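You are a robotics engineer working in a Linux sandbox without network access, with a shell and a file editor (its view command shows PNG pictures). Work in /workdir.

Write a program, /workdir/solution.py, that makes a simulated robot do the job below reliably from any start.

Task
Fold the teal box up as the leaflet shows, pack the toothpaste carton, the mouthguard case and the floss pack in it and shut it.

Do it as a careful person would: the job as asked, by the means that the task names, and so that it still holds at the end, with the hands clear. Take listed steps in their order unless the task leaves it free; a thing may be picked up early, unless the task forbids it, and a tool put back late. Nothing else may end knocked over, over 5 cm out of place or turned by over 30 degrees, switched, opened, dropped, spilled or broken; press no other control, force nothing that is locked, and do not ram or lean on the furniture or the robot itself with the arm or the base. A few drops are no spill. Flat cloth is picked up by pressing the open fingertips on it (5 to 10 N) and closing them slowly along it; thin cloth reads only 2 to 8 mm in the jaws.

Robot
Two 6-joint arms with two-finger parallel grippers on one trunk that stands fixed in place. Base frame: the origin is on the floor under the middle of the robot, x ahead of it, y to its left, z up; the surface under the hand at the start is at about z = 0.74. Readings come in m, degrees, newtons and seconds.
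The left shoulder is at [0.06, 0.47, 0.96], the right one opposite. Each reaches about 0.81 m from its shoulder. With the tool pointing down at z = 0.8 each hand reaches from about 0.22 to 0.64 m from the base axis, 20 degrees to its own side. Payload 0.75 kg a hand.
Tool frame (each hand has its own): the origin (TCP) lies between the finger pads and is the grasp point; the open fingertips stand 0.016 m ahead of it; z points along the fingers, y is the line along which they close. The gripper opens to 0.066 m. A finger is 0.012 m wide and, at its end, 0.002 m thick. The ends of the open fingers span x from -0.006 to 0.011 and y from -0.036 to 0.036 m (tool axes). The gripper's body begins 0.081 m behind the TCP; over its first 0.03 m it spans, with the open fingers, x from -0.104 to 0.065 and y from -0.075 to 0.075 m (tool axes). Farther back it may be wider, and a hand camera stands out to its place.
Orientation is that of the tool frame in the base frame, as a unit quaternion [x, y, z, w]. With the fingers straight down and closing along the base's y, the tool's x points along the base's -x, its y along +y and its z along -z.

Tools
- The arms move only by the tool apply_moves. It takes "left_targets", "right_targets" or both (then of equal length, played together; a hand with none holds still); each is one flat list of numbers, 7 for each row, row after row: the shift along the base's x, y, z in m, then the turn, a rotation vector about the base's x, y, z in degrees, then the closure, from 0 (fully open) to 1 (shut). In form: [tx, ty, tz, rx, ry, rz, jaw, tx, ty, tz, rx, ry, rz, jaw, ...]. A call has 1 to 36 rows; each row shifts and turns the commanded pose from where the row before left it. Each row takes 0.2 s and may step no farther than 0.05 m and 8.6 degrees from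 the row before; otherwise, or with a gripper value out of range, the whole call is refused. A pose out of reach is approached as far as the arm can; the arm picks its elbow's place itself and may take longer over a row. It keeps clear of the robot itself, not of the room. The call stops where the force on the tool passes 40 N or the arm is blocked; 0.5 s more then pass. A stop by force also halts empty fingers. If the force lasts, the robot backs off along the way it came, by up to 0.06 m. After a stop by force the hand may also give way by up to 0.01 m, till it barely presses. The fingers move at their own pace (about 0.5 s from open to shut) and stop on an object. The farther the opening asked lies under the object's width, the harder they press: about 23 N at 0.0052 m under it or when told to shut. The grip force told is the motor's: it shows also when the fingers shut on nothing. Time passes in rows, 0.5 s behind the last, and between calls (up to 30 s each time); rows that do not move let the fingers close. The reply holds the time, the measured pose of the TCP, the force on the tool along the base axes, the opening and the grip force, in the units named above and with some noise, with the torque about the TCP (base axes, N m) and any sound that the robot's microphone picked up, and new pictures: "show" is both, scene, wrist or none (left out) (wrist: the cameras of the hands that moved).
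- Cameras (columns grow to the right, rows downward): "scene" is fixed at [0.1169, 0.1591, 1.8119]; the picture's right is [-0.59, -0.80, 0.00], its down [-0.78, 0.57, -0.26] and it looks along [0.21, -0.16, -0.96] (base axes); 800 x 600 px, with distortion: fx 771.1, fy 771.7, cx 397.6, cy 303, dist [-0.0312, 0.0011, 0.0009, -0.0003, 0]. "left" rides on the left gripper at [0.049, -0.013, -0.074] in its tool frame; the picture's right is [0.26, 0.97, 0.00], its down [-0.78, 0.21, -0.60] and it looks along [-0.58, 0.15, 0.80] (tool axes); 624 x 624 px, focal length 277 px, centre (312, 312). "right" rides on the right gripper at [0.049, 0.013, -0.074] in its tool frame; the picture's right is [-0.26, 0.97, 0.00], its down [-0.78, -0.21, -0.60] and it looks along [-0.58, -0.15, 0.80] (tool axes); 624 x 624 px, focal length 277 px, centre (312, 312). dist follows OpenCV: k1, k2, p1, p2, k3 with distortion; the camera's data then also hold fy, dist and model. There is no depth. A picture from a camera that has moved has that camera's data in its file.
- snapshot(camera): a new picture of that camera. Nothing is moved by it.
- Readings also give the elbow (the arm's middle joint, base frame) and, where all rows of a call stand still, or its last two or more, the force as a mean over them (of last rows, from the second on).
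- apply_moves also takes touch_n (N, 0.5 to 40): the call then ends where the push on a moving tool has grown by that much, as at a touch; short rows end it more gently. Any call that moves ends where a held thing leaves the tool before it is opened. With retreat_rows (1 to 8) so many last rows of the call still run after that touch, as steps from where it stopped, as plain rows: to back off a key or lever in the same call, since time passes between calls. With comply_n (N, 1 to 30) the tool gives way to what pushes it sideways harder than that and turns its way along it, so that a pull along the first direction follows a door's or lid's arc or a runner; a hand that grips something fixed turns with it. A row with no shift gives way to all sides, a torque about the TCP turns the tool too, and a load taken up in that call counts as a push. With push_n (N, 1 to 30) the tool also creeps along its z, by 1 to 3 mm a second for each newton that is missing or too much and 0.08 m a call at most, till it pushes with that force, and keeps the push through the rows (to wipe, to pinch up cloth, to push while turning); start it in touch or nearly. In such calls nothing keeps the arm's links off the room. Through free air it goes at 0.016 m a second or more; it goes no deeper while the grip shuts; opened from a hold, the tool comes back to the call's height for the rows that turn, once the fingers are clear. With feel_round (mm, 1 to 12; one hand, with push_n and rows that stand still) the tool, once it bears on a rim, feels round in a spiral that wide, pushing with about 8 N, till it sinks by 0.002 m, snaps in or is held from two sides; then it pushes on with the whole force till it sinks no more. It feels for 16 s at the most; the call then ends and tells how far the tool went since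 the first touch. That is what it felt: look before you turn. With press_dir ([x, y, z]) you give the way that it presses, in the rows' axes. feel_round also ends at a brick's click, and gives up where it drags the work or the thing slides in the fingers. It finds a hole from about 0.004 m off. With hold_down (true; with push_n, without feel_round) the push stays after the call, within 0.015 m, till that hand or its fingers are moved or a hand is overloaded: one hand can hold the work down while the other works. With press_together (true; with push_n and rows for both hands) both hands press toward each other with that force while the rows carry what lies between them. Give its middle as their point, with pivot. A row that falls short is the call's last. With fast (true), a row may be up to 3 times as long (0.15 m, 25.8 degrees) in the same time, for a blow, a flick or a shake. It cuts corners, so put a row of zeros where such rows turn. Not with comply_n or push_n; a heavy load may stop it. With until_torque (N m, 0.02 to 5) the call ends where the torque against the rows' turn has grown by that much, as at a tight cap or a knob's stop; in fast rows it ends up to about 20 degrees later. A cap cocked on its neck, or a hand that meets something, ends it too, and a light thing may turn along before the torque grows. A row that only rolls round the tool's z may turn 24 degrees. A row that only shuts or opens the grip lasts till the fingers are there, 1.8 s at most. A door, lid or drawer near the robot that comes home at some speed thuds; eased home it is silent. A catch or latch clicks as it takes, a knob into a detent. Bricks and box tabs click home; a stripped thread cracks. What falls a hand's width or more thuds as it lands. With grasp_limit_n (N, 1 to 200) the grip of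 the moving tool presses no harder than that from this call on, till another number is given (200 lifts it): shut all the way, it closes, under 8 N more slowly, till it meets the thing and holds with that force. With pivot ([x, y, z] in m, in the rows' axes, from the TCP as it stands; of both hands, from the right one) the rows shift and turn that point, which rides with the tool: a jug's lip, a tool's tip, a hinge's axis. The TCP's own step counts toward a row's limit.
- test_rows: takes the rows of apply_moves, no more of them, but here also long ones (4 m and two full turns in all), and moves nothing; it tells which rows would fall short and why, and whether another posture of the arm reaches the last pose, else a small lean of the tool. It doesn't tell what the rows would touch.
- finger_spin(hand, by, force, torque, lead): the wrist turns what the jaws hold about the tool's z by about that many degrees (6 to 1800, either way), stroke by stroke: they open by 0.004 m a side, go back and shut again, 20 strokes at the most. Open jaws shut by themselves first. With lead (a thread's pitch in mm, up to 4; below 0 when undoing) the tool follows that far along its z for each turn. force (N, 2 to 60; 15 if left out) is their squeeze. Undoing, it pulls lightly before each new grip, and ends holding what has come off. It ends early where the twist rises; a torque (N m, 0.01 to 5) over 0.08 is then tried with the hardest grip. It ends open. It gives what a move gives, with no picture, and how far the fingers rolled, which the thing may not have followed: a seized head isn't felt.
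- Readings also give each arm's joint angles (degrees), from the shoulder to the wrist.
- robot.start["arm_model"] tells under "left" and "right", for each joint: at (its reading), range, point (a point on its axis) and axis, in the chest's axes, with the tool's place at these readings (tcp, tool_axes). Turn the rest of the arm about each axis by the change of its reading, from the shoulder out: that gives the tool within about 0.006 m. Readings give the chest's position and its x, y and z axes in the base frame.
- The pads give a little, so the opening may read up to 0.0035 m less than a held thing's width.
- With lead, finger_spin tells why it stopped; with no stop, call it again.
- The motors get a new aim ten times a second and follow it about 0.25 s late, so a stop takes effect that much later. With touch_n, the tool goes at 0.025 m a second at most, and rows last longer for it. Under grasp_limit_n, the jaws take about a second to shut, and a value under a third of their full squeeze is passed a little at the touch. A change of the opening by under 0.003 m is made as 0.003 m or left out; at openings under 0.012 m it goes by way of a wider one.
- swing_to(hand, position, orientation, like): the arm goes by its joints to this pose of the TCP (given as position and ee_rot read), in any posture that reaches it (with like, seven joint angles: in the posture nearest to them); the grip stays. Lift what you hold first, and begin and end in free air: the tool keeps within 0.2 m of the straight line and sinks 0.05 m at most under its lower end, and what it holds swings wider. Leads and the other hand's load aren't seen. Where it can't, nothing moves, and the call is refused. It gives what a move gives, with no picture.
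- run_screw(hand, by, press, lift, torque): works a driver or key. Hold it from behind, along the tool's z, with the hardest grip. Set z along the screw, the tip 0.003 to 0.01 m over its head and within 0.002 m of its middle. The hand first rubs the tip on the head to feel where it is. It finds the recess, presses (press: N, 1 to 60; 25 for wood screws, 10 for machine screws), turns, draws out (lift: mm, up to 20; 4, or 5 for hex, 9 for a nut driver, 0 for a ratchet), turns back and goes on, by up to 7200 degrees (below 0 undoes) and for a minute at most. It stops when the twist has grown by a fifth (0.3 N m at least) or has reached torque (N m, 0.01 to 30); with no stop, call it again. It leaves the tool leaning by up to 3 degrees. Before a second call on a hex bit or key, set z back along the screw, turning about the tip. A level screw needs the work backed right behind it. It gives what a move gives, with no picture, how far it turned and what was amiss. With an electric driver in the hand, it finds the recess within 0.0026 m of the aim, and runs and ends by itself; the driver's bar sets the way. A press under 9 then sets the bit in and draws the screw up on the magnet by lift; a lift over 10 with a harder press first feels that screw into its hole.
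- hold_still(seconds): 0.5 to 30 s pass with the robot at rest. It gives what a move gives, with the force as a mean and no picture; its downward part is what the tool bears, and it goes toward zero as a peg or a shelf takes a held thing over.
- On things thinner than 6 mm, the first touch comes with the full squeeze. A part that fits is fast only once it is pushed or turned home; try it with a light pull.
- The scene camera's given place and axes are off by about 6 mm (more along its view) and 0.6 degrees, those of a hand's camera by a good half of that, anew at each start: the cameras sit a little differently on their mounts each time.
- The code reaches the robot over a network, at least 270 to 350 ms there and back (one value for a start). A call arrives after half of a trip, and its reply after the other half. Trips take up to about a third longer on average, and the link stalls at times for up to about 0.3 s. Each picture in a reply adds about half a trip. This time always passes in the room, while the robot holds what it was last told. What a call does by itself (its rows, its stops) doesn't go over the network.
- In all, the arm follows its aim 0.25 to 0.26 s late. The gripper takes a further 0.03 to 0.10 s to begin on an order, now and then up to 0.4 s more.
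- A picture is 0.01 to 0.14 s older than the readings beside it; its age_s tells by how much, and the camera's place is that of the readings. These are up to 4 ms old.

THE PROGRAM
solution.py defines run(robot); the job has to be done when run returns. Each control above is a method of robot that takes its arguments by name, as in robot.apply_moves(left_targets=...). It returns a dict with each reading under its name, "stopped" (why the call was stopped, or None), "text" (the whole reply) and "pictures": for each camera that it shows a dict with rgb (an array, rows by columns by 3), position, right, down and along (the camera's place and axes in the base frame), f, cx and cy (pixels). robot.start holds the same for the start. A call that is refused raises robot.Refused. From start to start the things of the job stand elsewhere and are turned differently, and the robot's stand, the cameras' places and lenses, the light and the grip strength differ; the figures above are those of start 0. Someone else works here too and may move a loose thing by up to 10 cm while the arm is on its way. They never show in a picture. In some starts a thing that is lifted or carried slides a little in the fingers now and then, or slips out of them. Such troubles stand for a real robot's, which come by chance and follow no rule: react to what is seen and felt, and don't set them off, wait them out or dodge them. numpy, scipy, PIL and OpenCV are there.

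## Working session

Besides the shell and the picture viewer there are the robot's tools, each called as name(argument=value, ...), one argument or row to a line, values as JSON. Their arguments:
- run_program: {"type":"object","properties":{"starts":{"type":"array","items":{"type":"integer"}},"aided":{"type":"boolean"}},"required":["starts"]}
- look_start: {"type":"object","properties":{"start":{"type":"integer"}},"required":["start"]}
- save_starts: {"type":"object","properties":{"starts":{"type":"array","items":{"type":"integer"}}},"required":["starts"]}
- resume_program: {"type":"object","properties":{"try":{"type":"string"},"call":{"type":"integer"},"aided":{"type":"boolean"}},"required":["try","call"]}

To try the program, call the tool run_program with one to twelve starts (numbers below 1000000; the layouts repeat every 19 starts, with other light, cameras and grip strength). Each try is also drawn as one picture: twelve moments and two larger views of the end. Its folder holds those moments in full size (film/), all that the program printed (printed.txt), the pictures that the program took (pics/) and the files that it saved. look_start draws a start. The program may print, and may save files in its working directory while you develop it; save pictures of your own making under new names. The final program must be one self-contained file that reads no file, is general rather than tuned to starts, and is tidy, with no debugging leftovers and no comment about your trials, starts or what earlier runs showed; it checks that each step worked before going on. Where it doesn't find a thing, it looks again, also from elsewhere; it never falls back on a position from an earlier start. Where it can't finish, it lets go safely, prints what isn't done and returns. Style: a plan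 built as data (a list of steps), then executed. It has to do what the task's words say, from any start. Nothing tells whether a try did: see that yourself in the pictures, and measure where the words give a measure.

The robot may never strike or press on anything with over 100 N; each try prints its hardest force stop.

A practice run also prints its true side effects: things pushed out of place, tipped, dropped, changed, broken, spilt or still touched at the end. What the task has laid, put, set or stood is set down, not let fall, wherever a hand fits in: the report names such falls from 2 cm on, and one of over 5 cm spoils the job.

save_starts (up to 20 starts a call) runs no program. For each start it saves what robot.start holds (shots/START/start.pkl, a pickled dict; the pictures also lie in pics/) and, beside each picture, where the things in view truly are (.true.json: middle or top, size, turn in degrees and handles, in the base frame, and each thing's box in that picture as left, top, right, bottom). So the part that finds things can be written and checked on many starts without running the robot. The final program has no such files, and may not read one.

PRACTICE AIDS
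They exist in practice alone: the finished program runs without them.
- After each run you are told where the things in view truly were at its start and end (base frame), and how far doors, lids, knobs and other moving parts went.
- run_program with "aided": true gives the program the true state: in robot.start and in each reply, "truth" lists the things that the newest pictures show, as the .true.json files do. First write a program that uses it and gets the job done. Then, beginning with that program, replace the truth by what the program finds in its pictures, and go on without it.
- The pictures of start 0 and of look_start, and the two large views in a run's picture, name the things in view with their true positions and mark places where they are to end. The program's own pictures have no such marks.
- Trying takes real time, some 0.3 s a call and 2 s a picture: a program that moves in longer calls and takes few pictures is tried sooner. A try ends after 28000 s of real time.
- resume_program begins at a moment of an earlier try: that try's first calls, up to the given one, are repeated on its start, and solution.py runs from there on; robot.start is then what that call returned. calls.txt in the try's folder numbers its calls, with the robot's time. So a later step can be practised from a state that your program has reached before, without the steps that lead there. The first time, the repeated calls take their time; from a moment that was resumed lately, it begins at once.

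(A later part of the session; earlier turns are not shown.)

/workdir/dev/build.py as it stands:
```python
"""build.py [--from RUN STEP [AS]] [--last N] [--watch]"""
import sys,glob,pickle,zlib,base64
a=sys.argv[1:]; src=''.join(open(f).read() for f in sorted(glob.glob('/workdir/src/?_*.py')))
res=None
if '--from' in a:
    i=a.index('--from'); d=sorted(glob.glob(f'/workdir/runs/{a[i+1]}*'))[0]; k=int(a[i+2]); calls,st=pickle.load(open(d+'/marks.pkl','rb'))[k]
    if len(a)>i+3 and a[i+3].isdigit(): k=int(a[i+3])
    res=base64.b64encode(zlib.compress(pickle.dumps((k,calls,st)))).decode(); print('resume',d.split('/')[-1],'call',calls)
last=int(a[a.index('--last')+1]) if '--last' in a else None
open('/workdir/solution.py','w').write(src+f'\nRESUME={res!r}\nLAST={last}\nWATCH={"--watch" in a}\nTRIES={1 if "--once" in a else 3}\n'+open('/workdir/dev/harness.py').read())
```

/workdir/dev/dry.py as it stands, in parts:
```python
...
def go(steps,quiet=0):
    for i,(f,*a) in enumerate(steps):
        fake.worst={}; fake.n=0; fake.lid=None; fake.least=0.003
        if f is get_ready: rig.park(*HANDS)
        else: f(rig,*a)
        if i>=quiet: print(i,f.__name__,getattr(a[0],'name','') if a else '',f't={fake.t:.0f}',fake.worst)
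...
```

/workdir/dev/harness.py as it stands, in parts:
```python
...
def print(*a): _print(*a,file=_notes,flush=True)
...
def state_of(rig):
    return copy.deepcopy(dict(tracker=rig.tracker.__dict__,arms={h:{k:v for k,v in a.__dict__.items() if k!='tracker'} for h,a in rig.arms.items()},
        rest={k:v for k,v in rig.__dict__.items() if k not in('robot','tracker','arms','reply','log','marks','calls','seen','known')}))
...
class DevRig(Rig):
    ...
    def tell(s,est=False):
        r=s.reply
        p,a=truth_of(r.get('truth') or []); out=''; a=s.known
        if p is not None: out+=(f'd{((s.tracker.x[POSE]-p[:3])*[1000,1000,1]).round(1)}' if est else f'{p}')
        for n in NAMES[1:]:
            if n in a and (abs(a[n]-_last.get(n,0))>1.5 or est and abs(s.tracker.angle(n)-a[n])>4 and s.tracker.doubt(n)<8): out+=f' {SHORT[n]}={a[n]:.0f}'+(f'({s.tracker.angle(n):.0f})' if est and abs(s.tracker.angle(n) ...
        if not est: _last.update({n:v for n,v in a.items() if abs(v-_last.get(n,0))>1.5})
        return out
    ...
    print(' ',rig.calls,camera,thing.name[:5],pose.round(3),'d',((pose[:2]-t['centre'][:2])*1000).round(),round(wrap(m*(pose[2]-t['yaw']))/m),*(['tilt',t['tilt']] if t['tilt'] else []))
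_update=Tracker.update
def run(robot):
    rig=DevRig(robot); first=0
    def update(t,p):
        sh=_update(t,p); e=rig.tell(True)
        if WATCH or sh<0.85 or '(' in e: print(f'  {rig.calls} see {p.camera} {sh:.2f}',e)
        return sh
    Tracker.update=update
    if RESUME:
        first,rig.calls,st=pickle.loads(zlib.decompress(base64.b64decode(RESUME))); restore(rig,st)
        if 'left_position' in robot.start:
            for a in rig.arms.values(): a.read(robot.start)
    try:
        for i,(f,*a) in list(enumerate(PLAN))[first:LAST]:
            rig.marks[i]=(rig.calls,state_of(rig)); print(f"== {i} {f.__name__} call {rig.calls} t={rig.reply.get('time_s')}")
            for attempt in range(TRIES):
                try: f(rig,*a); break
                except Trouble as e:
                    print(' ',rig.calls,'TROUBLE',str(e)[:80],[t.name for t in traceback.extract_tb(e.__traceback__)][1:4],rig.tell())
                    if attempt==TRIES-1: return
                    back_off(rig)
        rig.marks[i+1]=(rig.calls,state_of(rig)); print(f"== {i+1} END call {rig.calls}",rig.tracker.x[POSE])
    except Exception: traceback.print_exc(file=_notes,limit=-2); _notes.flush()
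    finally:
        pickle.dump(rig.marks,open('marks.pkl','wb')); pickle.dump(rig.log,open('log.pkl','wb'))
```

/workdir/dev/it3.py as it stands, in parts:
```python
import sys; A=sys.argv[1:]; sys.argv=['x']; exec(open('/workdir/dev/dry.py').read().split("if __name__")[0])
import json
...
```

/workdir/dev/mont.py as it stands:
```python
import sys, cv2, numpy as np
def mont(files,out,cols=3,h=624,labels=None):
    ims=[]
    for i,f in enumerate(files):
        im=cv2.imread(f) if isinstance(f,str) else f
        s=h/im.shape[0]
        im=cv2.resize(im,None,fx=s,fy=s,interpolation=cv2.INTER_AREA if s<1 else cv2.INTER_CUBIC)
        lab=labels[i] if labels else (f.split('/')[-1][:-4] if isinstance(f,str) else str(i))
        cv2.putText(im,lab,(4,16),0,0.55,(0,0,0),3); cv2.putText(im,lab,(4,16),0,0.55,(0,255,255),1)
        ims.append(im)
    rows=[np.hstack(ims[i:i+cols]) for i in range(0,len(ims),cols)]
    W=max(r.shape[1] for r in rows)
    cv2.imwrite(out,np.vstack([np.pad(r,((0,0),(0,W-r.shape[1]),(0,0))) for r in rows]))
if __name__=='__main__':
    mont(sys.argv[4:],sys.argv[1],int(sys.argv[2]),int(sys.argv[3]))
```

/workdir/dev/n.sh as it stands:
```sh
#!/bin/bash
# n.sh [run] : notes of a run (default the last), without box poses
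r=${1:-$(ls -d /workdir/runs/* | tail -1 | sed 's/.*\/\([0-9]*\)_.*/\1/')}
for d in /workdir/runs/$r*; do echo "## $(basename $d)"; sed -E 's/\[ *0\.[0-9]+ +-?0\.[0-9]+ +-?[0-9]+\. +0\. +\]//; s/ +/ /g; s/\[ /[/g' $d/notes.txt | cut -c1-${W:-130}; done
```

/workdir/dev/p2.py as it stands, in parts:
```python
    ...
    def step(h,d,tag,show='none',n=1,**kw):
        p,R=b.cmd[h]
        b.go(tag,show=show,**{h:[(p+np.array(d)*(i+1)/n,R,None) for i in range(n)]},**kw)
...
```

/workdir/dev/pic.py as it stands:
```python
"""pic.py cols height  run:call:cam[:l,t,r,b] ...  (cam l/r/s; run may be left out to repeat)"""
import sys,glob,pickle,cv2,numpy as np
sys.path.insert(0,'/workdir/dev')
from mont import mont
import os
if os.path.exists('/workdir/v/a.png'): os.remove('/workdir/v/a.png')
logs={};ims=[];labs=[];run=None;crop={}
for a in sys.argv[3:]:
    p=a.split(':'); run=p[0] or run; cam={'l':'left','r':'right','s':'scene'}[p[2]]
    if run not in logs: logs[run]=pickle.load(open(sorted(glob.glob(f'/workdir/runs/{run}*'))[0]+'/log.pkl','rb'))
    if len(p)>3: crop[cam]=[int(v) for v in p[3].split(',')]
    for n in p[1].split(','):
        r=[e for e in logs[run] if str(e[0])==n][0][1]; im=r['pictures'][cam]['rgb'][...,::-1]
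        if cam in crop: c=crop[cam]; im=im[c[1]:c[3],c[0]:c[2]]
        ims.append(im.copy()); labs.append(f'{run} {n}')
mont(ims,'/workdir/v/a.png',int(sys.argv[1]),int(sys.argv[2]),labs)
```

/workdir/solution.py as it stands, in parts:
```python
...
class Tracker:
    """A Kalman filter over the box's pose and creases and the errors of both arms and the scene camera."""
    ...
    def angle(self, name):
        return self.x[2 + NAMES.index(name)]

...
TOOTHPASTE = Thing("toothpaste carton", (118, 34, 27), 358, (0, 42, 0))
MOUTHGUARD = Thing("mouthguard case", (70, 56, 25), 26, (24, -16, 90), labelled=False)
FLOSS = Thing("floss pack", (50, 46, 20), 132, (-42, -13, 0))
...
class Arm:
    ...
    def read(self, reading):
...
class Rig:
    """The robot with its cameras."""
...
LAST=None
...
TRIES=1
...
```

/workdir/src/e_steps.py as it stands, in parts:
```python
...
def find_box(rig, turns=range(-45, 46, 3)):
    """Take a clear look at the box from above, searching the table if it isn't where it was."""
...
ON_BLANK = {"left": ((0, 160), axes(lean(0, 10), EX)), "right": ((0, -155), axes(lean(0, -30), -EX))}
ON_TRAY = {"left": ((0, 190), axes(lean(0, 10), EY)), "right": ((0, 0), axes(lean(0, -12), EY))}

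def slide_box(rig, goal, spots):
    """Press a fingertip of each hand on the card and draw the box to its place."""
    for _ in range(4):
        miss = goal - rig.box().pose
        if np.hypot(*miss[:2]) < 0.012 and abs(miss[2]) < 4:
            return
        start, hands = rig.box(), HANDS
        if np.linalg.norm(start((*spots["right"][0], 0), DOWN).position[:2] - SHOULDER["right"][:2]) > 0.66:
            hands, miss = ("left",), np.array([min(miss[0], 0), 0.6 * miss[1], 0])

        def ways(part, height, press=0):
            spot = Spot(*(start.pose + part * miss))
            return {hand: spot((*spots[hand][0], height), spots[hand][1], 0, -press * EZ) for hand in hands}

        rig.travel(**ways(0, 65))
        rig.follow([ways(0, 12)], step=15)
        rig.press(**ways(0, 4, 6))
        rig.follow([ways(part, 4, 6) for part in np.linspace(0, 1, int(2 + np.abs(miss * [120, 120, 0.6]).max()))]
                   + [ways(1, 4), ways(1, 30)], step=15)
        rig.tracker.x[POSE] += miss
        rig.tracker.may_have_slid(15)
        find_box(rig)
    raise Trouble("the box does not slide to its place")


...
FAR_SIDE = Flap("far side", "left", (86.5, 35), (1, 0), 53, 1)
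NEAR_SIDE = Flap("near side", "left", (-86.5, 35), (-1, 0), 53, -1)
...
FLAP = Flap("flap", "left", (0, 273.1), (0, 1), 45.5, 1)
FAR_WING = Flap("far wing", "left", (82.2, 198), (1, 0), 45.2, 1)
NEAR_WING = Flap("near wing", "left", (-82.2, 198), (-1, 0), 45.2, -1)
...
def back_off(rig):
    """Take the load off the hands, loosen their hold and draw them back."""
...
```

```bash
cd /workdir && cat > src/f_plan.py <<'EOF'


# ---------------------------------------------------------------- the plan

# What is to be done, where the box has to lie for it (x, y, yaw), the step and its arguments.
PLAN = [
    ("find the blank", None, get_ready),
    ("clear the toothpaste carton away", None, set_aside, TOOTHPASTE),
    ("clear the mouthguard case away", None, set_aside, MOUTHGUARD),
    ("clear the floss pack away", None, set_aside, FLOSS),
    ("fold the far side up", (0.345, 0.13, 0), fold_up, FAR_SIDE, 74, 28),
    ("fold the near side up", (0.405, 0.13, 8), fold_up, NEAR_SIDE, 74, 28),
    ("fold the back ears in", (0.355, 0.045, 0), fold_ears, "back"),
    ("fold the front ears in", (0.345, -0.015, 0), fold_ears, "front"),
    ("lift the edge of the front wall", None, lift_inner_wall),
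    ("roll the front wall over the ears", None, roll_front_wall),
    ("click its tabs in", None, click_tabs),
    ("crease the lid's flap", (0.345, -0.04, 0), fold_up, FLAP, 40),
    ("crease the far wing", (0.345, -0.04, 0), fold_up, FAR_WING, 85, 30),
    ("crease the near wing", (0.405, -0.04, 0), fold_up, NEAR_WING, 85, 30),
    ("raise the back wall", (0.335, -0.02, 0), raise_back_wall),
    ("pack the toothpaste carton", None, pack, TOOTHPASTE),
    ("pack the mouthguard case", None, pack, MOUTHGUARD),
    ("pack the floss pack", None, pack, FLOSS),
    ("shut the lid", None, shut_lid),
]
ATTEMPTS = 4


def carry_out(rig, place, step, *arguments):
    """Try a step until its own checks pass. Returns what went wrong last, or None."""
    for attempt in range(ATTEMPTS):
        try:
            if attempt:
                find_box(rig)
            if place:
                slide_box(rig, place)
            return step(rig, *arguments)
        except (Trouble, rig.robot.Refused) as trouble:
            reason = str(trouble)
            note_trouble(rig, trouble)
            back_off(rig)
    return reason


def run(robot):
    rig = Rig(robot)
    for done, (words, *step) in enumerate(PLAN):
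        if reason := carry_out(rig, *step):
            print(f"Could not {words}: {reason}.")
            print("Not done:", "; ".join(words for words, *_ in PLAN[done:]) + ".")
            return
    print("The box is folded, packed and shut.")
EOF
python3 - <<'EOF'
s=open('src/e_steps.py').read()
s=s.replace('''def slide_box(rig, goal, spots):
    """Press a fingertip of each hand on the card and draw the box to its place."""
''','''def slide_box(rig, goal):
    """Press a fingertip of each hand on the card and draw the box to its place."""
    spots = ON_TRAY if rig.tracker.angle("front wall") > 45 else ON_BLANK
''')
open('src/e_steps.py','w').write(s)
s=open('dev/harness.py').read()
a=s.index("        for i,(f,*a) in list"); b=s.index("        rig.marks[i+1]")
s=s[:a]+'''        for i,(words,*step) in list(enumerate(PLAN))[first:LAST]:
            rig.marks[i]=(rig.calls,state_of(rig)); print(f"== {i} {words} call {rig.calls} t={rig.reply.get('time_s')}")
            if carry_out(rig,*step): print('FAILED'); return
'''+s[b:]
s=s.replace("_update=Tracker.update","""ATTEMPTS=TRIES
def note_trouble(rig,e): print(' ',rig.calls,'TROUBLE',str(e)[:80],[t.name for t in traceback.extract_tb(e.__traceback__)][1:4],rig.tell())
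_update=Tracker.update""")
open('dev/harness.py','w').write(s)
s=open('dev/dry.py').read()
s=s.replace("for i,(f,*a) in enumerate(steps):","for i,(_,place,f,*a) in enumerate(steps):").replace("        if f is get_ready","        if place: slide_box(rig,place)\n        if f is get_ready")
open('dev/dry.py','w').write(s)
EOF
python3 dev/dry.py 11 | cut -c1-150; python3 dev/build.py; python3 -c "import ast;ast.parse(open('/workdir/solution.py').read())"
```

```text
11 fold_up flap t=644 {}
12 fold_up far wing t=734 {}
13 fold_up near wing t=837 {'l far wing': (3.8, 59)}
14 raise_back_wall  t=890 {'hands': (27.5, 17), 'forearm': (36.1, 17), 'l flap': (6.5, 17)}
15 pack toothpaste carton t=912 {'r leaflet': (-29.4, 6)}
16 pack mouthguard case t=938 {}
17 pack floss pack t=963 {}
18 shut_lid  t=1067 {}
```

run_program(
  starts=[0,6,8,9,15,17],
  aided=true,
)

```text
start 0: the program ran to its end; ended at 943 s after 486 calls; force stops 3, the hardest at 42 N; side effects: none; picture: runs/051_start0/film.png
truly, at the start (base frame, m): teal box middle [0.332, 0.114, 0.741], turned -10.0 degrees; toothpaste carton middle [0.253, -0.136, 0.753], turned -16.0 degrees; teal box inside top [0.332, 0.116, 0.743], turned -10.0 degrees; mouthguard case middle [0.487, -0.256, 0.752], turned 124.0 degrees; floss pack middle [0.434, -0.159, 0.75], turned -126.0 degrees; teal box back wall middle [0.35, 0.216, 0.741], turned to -0.0 degrees (shut 90.0, open 0.0); teal box front wall middle [0.313, 0.013, 0.741], turned to -0.0 degrees (shut 90.0, open 0.0); teal box left side middle [0.22, 0.134, 0.741], turned to -0.0 degrees (shut 90.0, open 0.0); teal box right side middle [0.443, 0.094, 0.741], turned to -0.0 degrees (shut 90.0, open 0.0); teal box wall top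 middle [0.308, -0.017, 0.741], turned to -0.0 degrees (shut 90.0, open 0.0); teal box left back ear middle [0.239, 0.235, 0.741], turned to 0.0 degrees (shut 90.0, open 0.0); teal box right back ear middle [0.461, 0.195, 0.741], turned to 0.0 degrees (shut 90.0, open 0.0); teal box left front ear middle [0.202, 0.034, 0.741], turned to -0.0 degrees (shut 90.0, open 0.0); teal box right front ear middle [0.425, -0.007, 0.741], turned to -0.0 degrees (shut 90.0, open 0.0); teal box inner wall middle [0.303, -0.046, 0.741], turned to -0.0 degrees (shut 90.0, open 0.0); teal box lid middle [0.367, 0.313, 0.741], turned to 0.0 degrees (shut 90.0, open 0.0)
truly, at the end (base frame, m): teal box middle [0.316, -0.462, 0.758], turned 43.0 degrees; toothpaste carton middle [0.528, -0.392, 0.753], turned -89.0 degrees; teal box inside top [0.315, -0.461, 0.76], turned 43.0 degrees; mouthguard case middle [0.416, -0.446, 0.752], turned 179.0 degrees; floss pack middle [0.296, -0.338, 0.75], turned -89.0 degrees; teal box inner wall middle [0.369, -0.531, 0.814], turned to 75.0 degrees (shut 90.0, open 0.0); teal box wall top middle [0.387, -0.547, 0.802], turned to 34.4 degrees (shut 90.0, open 0.0); teal box left side middle [0.249, -0.525, 0.772], turned to 83.5 degrees (shut 90.0, open 0.0); teal box left back ear middle [0.22, -0.452, 0.779], turned to 90.0 degrees (shut 90.0, open 0.0); teal box left front ear middle [0.32, -0.56, 0.779], turned to 88.1 degrees (shut 90.0, open 0.0); teal box right back ear middle [0.307, -0.371, 0.797], turned to 90.1 degrees (shut 90.0, open 0.0); teal box right front ear middle [0.408, -0.478, 0.797], turned to 88.2 degrees (shut 90.0, open 0.0); teal box right side middle [0.379, -0.404, 0.798], turned to 82.6 degrees (shut 90.0, open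 0.0); teal box front wall middle [0.378, -0.532, 0.778], turned to 50.8 degrees (shut 90.0, open 0.0); teal box back wall middle [0.246, -0.386, 0.756], turned to -5.8 degrees (shut 90.0, open 0.0); new sieve middle [0.3, -0.7, 0.766], turned -90.0 degrees
truly, parts that move: teal box back wall turns from 90 (shut) to 0 (open) degrees: -0 at the start, -5.8 to 1 on the way, -5.8 at the end; teal box front wall turns from 90 (shut) to 0 (open) degrees: -0 at the start, -0.8 to 92.7 on the way, 50.8 at the end; teal box left side turns from 90 (shut) to 0 (open) degrees: -0 at the start, -0 to 144.5 on the way, 83.5 at the end; teal box right side turns from 90 (shut) to 0 (open) degrees: -0 at the start, -0 to 142.9 on the way, 82.6 at the end; teal box wall top turns from 90 (shut) to 0 (open) degrees: -0 at the start, -0.4 to 70.2 on the way, 34.4 at the end; teal box left back ear turns from 90 (shut) to 0 (open) degrees: 0 at the start, -17.5 to 164.6 on the way, 90 at the end; teal box right back ear turns from 90 (shut) to 0 (open) degrees: 0 at the start, -13.6 to 161.1 on the way, 90.1 at the end; teal box left front ear turns from 90 (shut) to 0 (open) degrees: -0 at the start, -17.3 to 162.6 on the way, 88.1 at the end

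start 6: the program ran to its end; ended at 964 s after 495 calls; force stops 3, the hardest at 40 N; side effects: wj kit front is still touched; wj kit inner is still touched; wj kit left dust is still touched; wj kit right side is still touched; wj kit left side is still touched; picture: runs/051_start6/film.png
truly, at the start (base frame, m): teal box middle [0.455, 0.322, 0.741], turned -19.0 degrees; toothpaste carton middle [0.379, 0.002, 0.753], turned 25.0 degrees; teal box inside top [0.455, 0.323, 0.743], turned -19.0 degrees; mouthguard case middle [0.233, -0.108, 0.752], turned -64.0 degrees; floss pack middle [0.497, 0.052, 0.75], turned -82.0 degrees; teal box left side middle [0.348, 0.359, 0.741], turned to -0.0 degrees (shut 90.0, open 0.0); teal box left front ear middle [0.314, 0.262, 0.741], turned to -0.0 degrees (shut 90.0, open 0.0); teal box left back ear middle [0.381, 0.455, 0.741], turned to 0.0 degrees (shut 90.0, open 0.0); teal box front wall middle [0.421, 0.224, 0.741], turned to -0.0 degrees (shut 90.0, open 0.0); teal box inner wall middle [0.401, 0.168, 0.741], turned to -0.0 degrees (shut 90.0, open 0.0); teal box wall top middle [0.411, 0.196, 0.741], turned to -0.0 degrees (shut 90.0, open 0.0); teal box back wall middle [0.488, 0.419, 0.741], turned to -0.0 degrees (shut 90.0, open 0.0); teal box left lid wing middle [0.425, 0.548, 0.741], turned to 0.0 degrees (shut 90.0, open 0.0); teal box right side middle [0.562, 0.284, 0.741], turned to -0.0 degrees (shut 90.0, open 0.0); teal box right front ear middle [0.528, 0.188, 0.741], turned to -0.0 degrees (shut 90.0, open 0.0); teal box lid middle [0.521, 0.512, 0.741], turned to 0.0 degrees (shut 90.0, open 0.0)
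truly, at the end (base frame, m): teal box middle [0.249, -0.434, 0.975], turned 69.0 degrees; toothpaste carton middle [0.53, -0.386, 0.753], turned 90.0 degrees; mouthguard case middle [0.418, -0.444, 0.752], turned 175.0 degrees; floss pack middle [0.516, -0.515, 0.75], turned -89.0 degrees; teal box right front ear middle [0.284, -0.484, 1.051], turned to 89.5 degrees (shut 90.0, open 0.0); teal box inner wall middle [0.262, -0.5, 0.997], turned to 118.9 degrees (shut 90.0, open 0.0); teal box wall top middle [0.256, -0.522, 1.006], turned to 34.1 degrees (shut 90.0, open 0.0); teal box front wall middle [0.279, -0.506, 0.997], turned to 89.1 degrees (shut 90.0, open 0.0); teal box right side middle [0.241, -0.419, 1.065], turned to 87.7 degrees (shut 90.0, open 0.0); teal box left front ear middle [0.27, -0.522, 0.944], turned to 89.6 degrees (shut 90.0, open 0.0); teal box right back ear middle [0.188, -0.376, 1.025], turned to 89.5 degrees (shut 90.0, open 0.0); teal box left side middle [0.217, -0.479, 0.904], turned to 91.8 degrees (shut 90.0, open 0.0); teal box left back ear middle [0.174, -0.414, 0.918], turned to 90.1 degrees (shut 90.0, open 0.0); teal box back wall middle [0.194, -0.353, 0.952], turned to -32.2 degrees (shut 90.0, open 0.0); teal box right lid wing middle [0.204, -0.222, 1.013], turned to 0.2 degrees (shut 90.0, open 0.0); teal box lid middle [0.19, -0.261, 0.919], turned to -9.2 degrees (shut 90.0, open 0.0)
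truly, parts that move: teal box left side turns from 90 (shut) to 0 (open) degrees: -0 at the start, -0 to 143.7 on the way, 91.8 at the end; teal box left front ear turns from 90 (shut) to 0 (open) degrees: -0 at the start, -14.9 to 163.6 on the way, 89.6 at the end; teal box left back ear turns from 90 (shut) to 0 (open) degrees: 0 at the start, -15 to 163.5 on the way, 90.1 at the end; teal box front wall turns from 90 (shut) to 0 (open) degrees: -0 at the start, -3.2 to 92.3 on the way, 89.1 at the end; teal box inner wall turns from 90 (shut) to 0 (open) degrees: -0 at the start, -0.1 to 131.8 on the way, 118.9 at the end; teal box wall top turns from 90 (shut) to 0 (open) degrees: -0 at the start, -0.2 to 70.4 on the way, 34.1 at the end; teal box back wall turns from 90 (shut) to 0 (open) degrees: -0 at the start, -32.2 to 0.6 on the way, -32.2 at the end; teal box left lid wing turns from 90 (shut) to 0 (open) degrees: 0 at the start, 0 to 0.1 on the way, 0.1 at the end

start 8: the program ran to its end; ended at 290 s after 159 calls; force stops 3, the hardest at 40 N; side effects: none; picture: runs/051_start8/film.png
truly, at the start (base frame, m): teal box middle [0.411, 0.144, 0.741], turned -19.0 degrees; toothpaste carton middle [0.632, -0.104, 0.753], turned 74.0 degrees; teal box inside top [0.412, 0.146, 0.743], turned -19.0 degrees; mouthguard case middle [0.542, -0.115, 0.752], turned -80.0 degrees; floss pack middle [0.464, -0.17, 0.75], turned -86.0 degrees; new sieve middle [0.35, -0.65, 0.766], turned -90.0 degrees; teal box back wall middle [0.444, 0.242, 0.741], turned to -0.0 degrees (shut 90.0, open 0.0); teal box left back ear middle [0.337, 0.277, 0.741], turned to 0.0 degrees (shut 90.0, open 0.0); teal box left side middle [0.304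, 0.18, 0.741], turned to -0.0 degrees (shut 90.0, open 0.0); teal box lid middle [0.476, 0.335, 0.741], turned to 0.0 degrees (shut 90.0, open 0.0); teal box right back ear middle [0.551, 0.205, 0.741], turned to 0.0 degrees (shut 90.0, open 0.0); teal box left lid wing middle [0.38, 0.371, 0.741], turned to 0.0 degrees (shut 90.0, open 0.0); teal box right side middle [0.519, 0.108, 0.741], turned to -0.0 degrees (shut 90.0, open 0.0); teal box front wall middle [0.378, 0.046, 0.741], turned to -0.0 degrees (shut 90.0, open 0.0); teal box right lid wing middle [0.573, 0.305, 0.741], turned to 0.0 degrees (shut 90.0, open 0.0); teal box left front ear middle [0.272, 0.083, 0.741], turned to -0.0 degrees (shut 90.0, open 0.0)
truly, at the end (base frame, m): teal box middle [0.322, 0.137, 0.742], turned 0.0 degrees; toothpaste carton middle [0.523, -0.383, 0.753], turned 93.0 degrees; teal box inside top [0.322, 0.139, 0.743], turned 0.0 degrees; mouthguard case middle [0.412, -0.438, 0.752], turned 178.0 degrees; floss pack middle [0.29, -0.33, 0.75], turned -91.0 degrees; teal box right side middle [0.432, 0.137, 0.754], turned to 27.7 degrees (shut 90.0, open 0.0); teal box right back ear middle [0.432, 0.24, 0.754], turned to 0.0 degrees (shut 90.0, open 0.0); teal box right front ear middle [0.432, 0.034, 0.754], turned to 0.0 degrees (shut 90.0, open 0.0); teal box back wall middle [0.322, 0.24, 0.742], turned to -0.0 degrees (shut 90.0, open 0.0); teal box front wall middle [0.322, 0.034, 0.742], turned to 0.1 degrees (shut 90.0, open 0.0); teal box right lid wing middle [0.424, 0.342, 0.742], turned to 0.1 degrees (shut 90.0, open 0.0); teal box wall top middle [0.322, 0.004, 0.742], turned to -0.0 degrees (shut 90.0, open 0.0); teal box lid middle [0.322, 0.338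, 0.741], turned to -0.0 degrees (shut 90.0, open 0.0); teal box inner wall middle [0.322, -0.026, 0.742], turned to 0.0 degrees (shut 90.0, open 0.0); teal box left side middle [0.209, 0.137, 0.742], turned to 0.0 degrees (shut 90.0, open 0.0); teal box left back ear middle [0.209, 0.239, 0.742], turned to 0.0 degrees (shut 90.0, open 0.0)
truly, parts that move: teal box back wall turns from 90 (shut) to 0 (open) degrees: -0 at the start, -0 to -0 on the way, -0 at the end; teal box left back ear turns from 90 (shut) to 0 (open) degrees: 0 at the start, 0 to 0 on the way, 0 at the end; teal box left side turns from 90 (shut) to 0 (open) degrees: -0 at the start, -0 to -0 on the way, 0 at the end; teal box lid turns from 90 (shut) to 0 (open) degrees: 0 at the start, 0 to 0 on the way, -0 at the end; teal box right back ear turns from 90 (shut) to 0 (open) degrees: 0 at the start, 0 to 0 on the way, 0 at the end; teal box left lid wing turns from 90 (shut) to 0 (open) degrees: 0 at the start, 0 to 0.1 on the way, 0.1 at the end; teal box right side turns from 90 (shut) to 0 (open) degrees: -0 at the start, -0 to 55.8 on the way, 27.7 at the end; teal box front wall turns from 90 (shut) to 0 (open) degrees: -0 at the start, -0 to 0.1 on the way, 0.1 at the end

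start 9: the program ran to its end; ended at 192 s after 101 calls; force stops 0; side effects: none; picture: runs/051_start9/film.png
truly, at the start (base frame, m): teal box middle [0.318, 0.246, 0.741], turned -23.0 degrees; toothpaste carton middle [0.321, -0.029, 0.753], turned -113.0 degrees; teal box inside top [0.319, 0.248, 0.743], turned -23.0 degrees; mouthguard case middle [0.447, -0.091, 0.752], turned -172.0 degrees; floss pack middle [0.466, 0.067, 0.75], turned -24.0 degrees; teal box right lid wing middle [0.493, 0.394, 0.741], turned to 0.0 degrees (shut 90.0, open 0.0); teal box lid middle [0.398, 0.431, 0.741], turned to 0.0 degrees (shut 90.0, open 0.0); teal box right back ear middle [0.463, 0.296, 0.741], turned to 0.0 degrees (shut 90.0, open 0.0); teal box back wall middle [0.359, 0.341, 0.741], turned to -0.0 degrees (shut 90.0, open 0.0); teal box lid flap middle [0.435, 0.517, 0.741], turned to 0.0 degrees (shut 90.0, open 0.0); teal box left lid wing middle [0.305, 0.474, 0.741], turned to 0.0 degrees (shut 90.0, open 0.0); teal box right side middle [0.422, 0.201, 0.741], turned to -0.0 degrees (shut 90.0, open 0.0); teal box right front ear middle [0.382, 0.107, 0.741], turned to -0.0 degrees (shut 90.0, open 0.0); teal box left back ear middle [0.255, 0.385, 0.741], turned to 0.0 degrees (shut 90.0, open 0.0); teal box inner wall middle [0.254, 0.097, 0.741], turned to -0.0 degrees (shut 90.0, open 0.0); teal box wall top middle [0.266, 0.124, 0.741], turned to -0.0 degrees (shut 90.0, open 0.0)
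truly, at the end (base frame, m): teal box middle [0.303, 0.19, 0.742], turned -23.0 degrees; toothpaste carton middle [0.528, -0.384, 0.753], turned -91.0 degrees; teal box inside top [0.303, 0.192, 0.743], turned -23.0 degrees; mouthguard case middle [0.422, -0.438, 0.752], turned 180.0 degrees; floss pack middle [0.52, -0.507, 0.75], turned -95.0 degrees; teal box inner wall middle [0.24, 0.04, 0.741], turned to 0.0 degrees (shut 90.0, open 0.0); teal box lid middle [0.38, 0.376, 0.741], turned to 0.0 degrees (shut 90.0, open 0.0); teal box wall top middle [0.252, 0.067, 0.741], turned to 0.0 degrees (shut 90.0, open 0.0); teal box back wall middle [0.342, 0.286, 0.742], turned to -0.0 degrees (shut 90.0, open 0.0); teal box front wall middle [0.263, 0.095, 0.742], turned to -0.0 degrees (shut 90.0, open 0.0); teal box right lid wing middle [0.476, 0.34, 0.742], turned to 0.0 degrees (shut 90.0, open 0.0); teal box left lid wing middle [0.287, 0.418, 0.742], turned to 0.1 degrees (shut 90.0, open 0.0); teal box right back ear middle [0.446, 0.241, 0.742], turned to 0.0 degrees (shut 90.0, open 0.0); teal box lid flap middle [0.416, 0.462, 0.742], turned to 0.0 degrees (shut 90.0, open 0.0); teal box left front ear middle [0.159, 0.139, 0.742], turned to 0.0 degrees (shut 90.0, open 0.0); teal box left back ear middle [0.238, 0.328, 0.742], turned to 0.0 degrees (shut 90.0, open 0.0)
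truly, parts that move: teal box right lid wing turns from 90 (shut) to 0 (open) degrees: 0 at the start, 0 to 0 on the way, 0 at the end; teal box lid turns from 90 (shut) to 0 (open) degrees: 0 at the start, 0 to 0 on the way, 0 at the end; teal box right back ear turns from 90 (shut) to 0 (open) degrees: 0 at the start, 0 to 0 on the way, 0 at the end; teal box back wall turns from 90 (shut) to 0 (open) degrees: -0 at the start, -0 to -0 on the way, -0 at the end; teal box lid flap turns from 90 (shut) to 0 (open) degrees: 0 at the start, 0 to 0 on the way, 0 at the end; teal box left lid wing turns from 90 (shut) to 0 (open) degrees: 0 at the start, 0 to 0.1 on the way, 0.1 at the end; teal box right side turns from 90 (shut) to 0 (open) degrees: -0 at the start, -0 to -0 on the way, 0 at the end; teal box right front ear turns from 90 (shut) to 0 (open) degrees: -0 at the start, -0 to -0 on the way, 0 at the end

start 15: the program ran to its end; ended at 158 s after 88 calls; force stops 0; side effects: none; picture: runs/051_start15/film.png
truly, at the start (base frame, m): teal box middle [0.343, 0.145, 0.741], turned -28.0 degrees; toothpaste carton middle [0.272, -0.091, 0.753], turned -45.0 degrees; teal box inside top [0.344, 0.146, 0.743], turned -28.0 degrees; mouthguard case middle [0.534, -0.025, 0.752], turned -107.0 degrees; floss pack middle [0.491, -0.19, 0.75], turned 154.0 degrees; teal box right front ear middle [0.395, 0.001, 0.741], turned to -0.0 degrees (shut 90.0, open 0.0); teal box inner wall middle [0.267, 0.001, 0.741], turned to -0.0 degrees (shut 90.0, open 0.0); teal box left side middle [0.243, 0.198, 0.741], turned to -0.0 degrees (shut 90.0, open 0.0); teal box wall top middle [0.281, 0.027, 0.741], turned to -0.0 degrees (shut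 90.0, open 0.0); teal box back wall middle [0.391, 0.236, 0.741], turned to -0.0 degrees (shut 90.0, open 0.0); teal box front wall middle [0.295, 0.054, 0.741], turned to -0.0 degrees (shut 90.0, open 0.0); teal box left back ear middle [0.291, 0.288, 0.741], turned to 0.0 degrees (shut 90.0, open 0.0); teal box left front ear middle [0.195, 0.107, 0.741], turned to -0.0 degrees (shut 90.0, open 0.0); teal box right side middle [0.443, 0.092, 0.741], turned to -0.0 degrees (shut 90.0, open 0.0); teal box right back ear middle [0.491, 0.183, 0.741], turned to 0.0 degrees (shut 90.0, open 0.0); teal box lid middle [0.437, 0.323, 0.741], turned to 0.0 degrees (shut 90.0, open 0.0)
truly, at the end (base frame, m): teal box middle [0.343, 0.145, 0.741], turned -28.0 degrees; toothpaste carton middle [0.54, -0.388, 0.753], turned -90.0 degrees; teal box inside top [0.344, 0.146, 0.743], turned -28.0 degrees; mouthguard case middle [0.305, -0.33, 0.752], turned -93.0 degrees; floss pack middle [0.421, -0.439, 0.75], turned 90.0 degrees; teal box inner wall middle [0.267, 0.001, 0.741], turned to -0.0 degrees (shut 90.0, open 0.0); teal box lid middle [0.437, 0.323, 0.741], turned to 0.0 degrees (shut 90.0, open 0.0); teal box wall top middle [0.281, 0.027, 0.741], turned to -0.0 degrees (shut 90.0, open 0.0); teal box back wall middle [0.391, 0.236, 0.741], turned to -0.0 degrees (shut 90.0, open 0.0); teal box front wall middle [0.295, 0.054, 0.741], turned to -0.0 degrees (shut 90.0, open 0.0); teal box left lid wing middle [0.348, 0.373, 0.741], turned to 0.0 degrees (shut 90.0, open 0.0); teal box right lid wing middle [0.529, 0.278, 0.741], turned to 0.0 degrees (shut 90.0, open 0.0); teal box lid flap middle [0.48, 0.405, 0.741], turned to 0.0 degrees (shut 90.0, open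 0.0); teal box left back ear middle [0.291, 0.288, 0.741], turned to 0.0 degrees (shut 90.0, open 0.0); teal box right back ear middle [0.491, 0.183, 0.741], turned to 0.0 degrees (shut 90.0, open 0.0); teal box right front ear middle [0.395, 0.001, 0.741], turned to -0.0 degrees (shut 90.0, open 0.0)
truly, parts that move: teal box right front ear turns from 90 (shut) to 0 (open) degrees: -0 at the start, -0 to -0 on the way, -0 at the end; teal box inner wall turns from 90 (shut) to 0 (open) degrees: -0 at the start, -0 to -0 on the way, -0 at the end; teal box left side turns from 90 (shut) to 0 (open) degrees: -0 at the start, -0 to -0 on the way, -0 at the end; teal box wall top turns from 90 (shut) to 0 (open) degrees: -0 at the start, -0 to -0 on the way, -0 at the end; teal box back wall turns from 90 (shut) to 0 (open) degrees: -0 at the start, -0 to -0 on the way, -0 at the end; teal box front wall turns from 90 (shut) to 0 (open) degrees: -0 at the start, -0 to -0 on the way, -0 at the end; teal box left back ear turns from 90 (shut) to 0 (open) degrees: 0 at the start, 0 to 0 on the way, 0 at the end; teal box left front ear turns from 90 (shut) to 0 (open) degrees: -0 at the start, -0 to -0 on the way, -0 at the end

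start 17: the program ran to its end; ended at 29 s after 18 calls; force stops 0; side effects: none; picture: runs/051_start17/film.png
truly, at the start (base frame, m): teal box middle [0.3, 0.05, 0.741], turned 7.0 degrees; toothpaste carton middle [0.227, -0.228, 0.753], turned 95.0 degrees; teal box inside top [0.3, 0.051, 0.743], turned 7.0 degrees; mouthguard case middle [0.385, -0.273, 0.752], turned -102.0 degrees; floss pack middle [0.417, -0.183, 0.75], turned -33.0 degrees; teal box right side middle [0.412, 0.064, 0.741], turned to -0.0 degrees (shut 90.0, open 0.0); teal box front wall middle [0.313, -0.053, 0.741], turned to -0.0 degrees (shut 90.0, open 0.0); teal box right front ear middle [0.425, -0.038, 0.741], turned to -0.0 degrees (shut 90.0, open 0.0); teal box back wall middle [0.287, 0.152, 0.741], turned to -0.0 degrees (shut 90.0, open 0.0); teal box right back ear middle [0.399, 0.166, 0.741], turned to 0.0 degrees (shut 90.0, open 0.0); teal box wall top middle [0.317, -0.082, 0.741], turned to -0.0 degrees (shut 90.0, open 0.0); teal box left side middle [0.188, 0.035, 0.741], turned to -0.0 degrees (shut 90.0, open 0.0); teal box inner wall middle [0.321, -0.112, 0.741], turned to -0.0 degrees (shut 90.0, open 0.0); teal box left front ear middle [0.201, -0.066, 0.741], turned to -0.0 degrees (shut 90.0, open 0.0); teal box left back ear middle [0.175, 0.137, 0.741], turned to 0.0 degrees (shut 90.0, open 0.0); teal box lid middle [0.275, 0.249, 0.741], turned to 0.0 degrees (shut 90.0, open 0.0)
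truly, at the end (base frame, m): teal box middle [0.3, 0.05, 0.741], turned 7.0 degrees; toothpaste carton middle [0.227, -0.228, 0.753], turned 95.0 degrees; teal box inside top [0.3, 0.051, 0.743], turned 7.0 degrees; mouthguard case middle [0.385, -0.273, 0.752], turned -102.0 degrees; floss pack middle [0.417, -0.183, 0.75], turned -33.0 degrees; teal box inner wall middle [0.321, -0.112, 0.741], turned to -0.0 degrees (shut 90.0, open 0.0); teal box wall top middle [0.317, -0.082, 0.741], turned to -0.0 degrees (shut 90.0, open 0.0); teal box left front ear middle [0.201, -0.066, 0.741], turned to -0.0 degrees (shut 90.0, open 0.0); teal box front wall middle [0.313, -0.053, 0.741], turned to -0.0 degrees (shut 90.0, open 0.0); teal box right front ear middle [0.425, -0.038, 0.741], turned to -0.0 degrees (shut 90.0, open 0.0); teal box left side middle [0.188, 0.035, 0.741], turned to -0.0 degrees (shut 90.0, open 0.0); teal box right side middle [0.412, 0.064, 0.741], turned to -0.0 degrees (shut 90.0, open 0.0); teal box lid flap middle [0.263, 0.342, 0.741], turned to 0.0 degrees (shut 90.0, open 0.0); teal box left back ear middle [0.175, 0.137, 0.741], turned to 0.0 degrees (shut 90.0, open 0.0); teal box back wall middle [0.287, 0.152, 0.741], turned to -0.0 degrees (shut 90.0, open 0.0); teal box lid middle [0.275, 0.249, 0.741], turned to 0.0 degrees (shut 90.0, open 0.0)
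truly, parts that move: teal box right side turns from 90 (shut) to 0 (open) degrees: -0 at the start, -0 to -0 on the way, -0 at the end; teal box front wall turns from 90 (shut) to 0 (open) degrees: -0 at the start, -0 to -0 on the way, -0 at the end; teal box right front ear turns from 90 (shut) to 0 (open) degrees: -0 at the start, -0 to -0 on the way, -0 at the end; teal box back wall turns from 90 (shut) to 0 (open) degrees: -0 at the start, -0 to -0 on the way, -0 at the end; teal box right back ear turns from 90 (shut) to 0 (open) degrees: 0 at the start, 0 to 0 on the way, 0 at the end; teal box wall top turns from 90 (shut) to 0 (open) degrees: -0 at the start, -0 to -0 on the way, -0 at the end; teal box left side turns from 90 (shut) to 0 (open) degrees: -0 at the start, -0 to -0 on the way, -0 at the end; teal box inner wall turns from 90 (shut) to 0 (open) degrees: -0 at the start, -0 to -0 on the way, -0 at the end
```

```bash
cd /workdir && W=150 dev/n.sh 051_start17; W=150 dev/n.sh 051_start15; W=150 dev/n.sh 051_start9 | tail -22
```

```text
## 051_start17
== 0 find the blank call 0 t=0.0
== 1 clear the toothpaste carton away call 3 t=None
 4 scene tooth [0.234 -0.228 95. ] d [7. 0.] 0
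 5 scene mouth [0.389 -0.273 79.3 ] d [4. -0.] 1
 6 scene floss [0.423 -0.184 325.6 ] d [6. -1.] -1
 6 free 4 
 8 right tooth None
 8 TROUBLE the toothpaste carton is not where it was ['set_aside', 'carry'] 
 11 scene tooth [0.231 -0.229 95. ] d [4. -1.] 0
 11 free 4 
 13 right tooth None
 13 TROUBLE the toothpaste carton is not where it was ['set_aside', 'carry'] 
 16 scene tooth [0.231 -0.229 95. ] d [4. -1.] 0
 16 free 4 
 18 right tooth None
 18 TROUBLE the toothpaste carton is not where it was ['set_aside', 'carry'] 
FAILED
## 051_start15
== 0 find the blank call 0 t=0.0
== 1 clear the toothpaste carton away call 3 t=None
 4 scene tooth [0.268 -0.096 316. ] d [-4. -5.] 1
 5 scene mouth [0.533 -0.03 75. ] d [-1. -5.] 2
 6 scene floss [0.49 -0.195 154.3 ] d [-1. -5.] 0
 6 free 4 
 8 right tooth [0.271 -0.095 316. ] d [-1. -4.] 1
 10 right tooth [0.27 -0.097 315.3 ] d [-2. -6.] 0
 10 grasp toothpaste carton (0, 0) 0 [0.53 -0.39 270. ] 
 12 right tooth [0.269 -0.097 315.3 ] d [-3. -6.] 0
 14 see right 0.78 d[-4.5 -4. 0.3]
 14 right tooth [0.266 -0.095 315.3 ] d [-6. -4.] 0
 16 holds 33.5 7.9 
 18 down 33.3 8.0 lag [-2.373 1.038 -0.593] 
 21 see right 0.00 d[-4.5 -4. 0.3]
 21 right tooth [0.532 -0.39 270. ] d [-8. -2.] 0
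== 2 clear the mouthguard case away call 21 t=None
 23 scene mouth [0.531 -0.028 77.1 ] d [-3. -3.] 4
 23 free 2 
 25 right mouth [0.53 -0.029 72. ] d [-4. -4.] -1
 27 right mouth [0.53 -0.028 73.4 ] d [-4. -3.] 0
 27 grasp mouthguard case (21, 0) 0 [0.3 -0.33 90. ] 
 29 right mouth [0.531 -0.028 75. ] d [-3. -3.] 2
 31 right mouth [0.531 -0.027 78. ] d [-3. -2.] 5
 33 holds 55.8 4.8 
 35 down 55.8 5.2 lag [0.06 -0.235 1.605] 
 38 right mouth [0.3 -0.333 90. ] d [-5. -3.] 3
== 3 clear the floss pack away call 38 t=None
 40 scene floss [0.488 -0.19 152.9 ] d [-3. -0.] -1
 40 free 2 
 42 right floss [0.488 -0.191 154.3 ] d [-3. -1.] 0
 44 right floss [0.488 -0.19 153.6 ] d [-3. -0.] 0
 44 grasp floss pack (0, 0) 270 [0.42 -0.44 0. ] 
 46 right floss [0.488 -0.19 154.3 ] d [-3. 0.] 0
 48 right floss [0.488 -0.189 153.6 ] d [-3. 1.] 0
 50 holds 49.3 5.8 
 52 down 49.5 6.5 lag [-0.299 0.421 -2.038] 
 55 see right 0.00 d[-3.8 -0.6 0.1]
 55 right floss [0.419 -0.441 -270.7 ] d [-2. -2.] -1
== 4 fold the far side up call 55 t=None
57 REACH row 4 (row 4: the arm would meet the robot's body; short by 0.013 m and 0.0 degrees)
 57 TROUBLE a place is out of reach ['slide_box', 'follow', 'move'] 
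67 REACH row 4 (row 4: the arm would meet the robot's body; short by 0.013 m and 0.0 degrees)
 67 TROUBLE a place is out of reach ['slide_box', 'follow', 'move'] 
77 REACH row 3 (row 3: the arm would meet the robot's body; short by 0.004 m and 0.0 degrees)
78 REACH row 1 (row 1: the arm would meet the robot's body; short by 0.004 m and 0.0 degrees)
 82 TROUBLE the card is not under the fingers ['slide_box', 'press'] 
FAILED
 52 free 2 
 54 right floss [0.472 0.062 337.4 ] d [6. -5.] 1
 56 right floss [0.472 0.062 337.4 ] d [6. -5.] 1
 56 grasp floss pack (28, 20) 90 [0.52 -0.51 0. ] 
 58 right floss [0.473 0.062 336.7 ] d [7. -5.] 1
 60 see right 0.33 d[3. -6.3 -0.1]
 60 right floss [0.473 0.061 336.7 ] d [7. -6.] 1
 62 holds 52.4 6.0 
 64 down 50.3 7.2 lag [-3.096 1.226 -5.955] 
 67 see right 0.00 d[3. -6.3 -0.1]
 67 right floss [0.52 -0.513 -94.6 ] d [0. -6.] 0
== 4 fold the far side up call 67 t=None
70 REACH row 1 (row 1: the arm would meet the robot's body; short by 0.009 m and 1.0 degrees)
 70 TROUBLE a place is out of reach ['slide_box', 'press', 'move'] 
81 REACH row 3 (row 3: the arm would meet the robot's body; short by 0.006 m and 1.0 degrees)
 85 see scene 0.22 d[42. -60. 23.]
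87 REACH row 4 (row 4: the arm would meet the robot's body; short by 0.01 m and 1.0 degrees)
 87 TROUBLE a place is out of reach ['slide_box', 'follow', 'move'] 
91 REACH row 1 (row 1: the arm would meet the robot's body; short by 0.007 m and 1.0 degrees)
95 REACH row 4 (row 4: the arm would meet the robot's body; short by 0.01 m and 0.0 degrees)
 95 TROUBLE a place is out of reach ['slide_box', 'follow', 'move'] 
FAILED
```

```bash
cd /workdir && W=150 dev/n.sh 051_start8 | grep -v -E 'right (tooth|mouth|floss)|scene (tooth|mouth|floss)|free' | tail -42; python3 dev/pic.py 3 400 051_start17:8:r 051_start17:4:s 051_start17:18:r
```

```text
## 051_start8
== 0 find the blank call 0 t=0.0
== 1 clear the toothpaste carton away call 3 t=None
 8 see right 0.47 d[4.8 -1. 0.8]
 10 see right 0.80 d[4.1 -0.6 0.7]
 10 grasp toothpaste carton (35, 6) 0 [0.53 -0.39 90. ] 
 12 see right 0.10 d[4.1 -0.6 0.7]
 14 see right 0.00 d[4.1 -0.6 0.7]
 16 holds 35.0 7.0 
 18 down 35.0 6.7 lag [-0.671 -0.072 -8.095] 
== 2 clear the mouthguard case away call 21 t=None
 27 grasp mouthguard case (7, 6) 0 [0.42 -0.44 0. ] 
 33 holds 56.0 7.6 
 35 down 55.7 7.4 lag [1.317 -0.112 0.703] 
 38 see right 0.00 d[7.3 -2. 0.6]
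== 3 clear the floss pack away call 38 t=None
 44 grasp floss pack (0, 0) 180 [0.3 -0.33 90. ] 
 50 holds 45.1 6.7 
 52 down 45.4 7.7 lag [2.07 2.99 -0.245] 
== 4 fold the far side up call 55 t=None
 83 w 65.5 2:65/10 8:64/11 11:64/10 14:64/12 17:64/11 24:44/0 fs=7
 87 rest 7 
91 STOP stopped in row 4 (left hand): the force on the tool passed its limit at 40 N (the readings are from after the stop); the commanded pose is now
 91 TROUBLE stopped in row 4 (left hand): the force on the tool passed its limit at 40 N (th ['fold_up', 'raise_edge', 'stroke'] 
 97 measured far side 29.0 
 111 w 65.2 2:65/7 8:64/7 11:64/7 14:64/7 17:63/7 24:59/1 fs=39
 114 see scene 1.00 d[3.3 -1.1 0.8] fs=16(14)
 115 rest 14 fs=16
119 STOP stopped in row 4 (left hand): the force on the tool passed its limit at 40 N (the readings are from after the stop); the commanded pose is no
 119 TROUBLE stopped in row 4 (left hand): the force on the tool passed its limit at 40 N (th ['fold_up', 'raise_edge', 'stroke'] 
 132 measured far side 32.0 
 148 w 61.0 2:60/6 8:60/7 11:59/6 14:59/7 17:58/6 24:56/6 33:48/7 42:48/7 fs=56
 152 rest 28 fs=28
156 STOP stopped in row 5 (left hand): the force on the tool passed its limit at 40 N (the readings are from after the stop); the commanded pose is no
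 156 TROUBLE stopped in row 5 (left hand): the force on the tool passed its limit at 40 N (th ['fold_up', 'raise_edge', 'stroke'] 
FAILED
```

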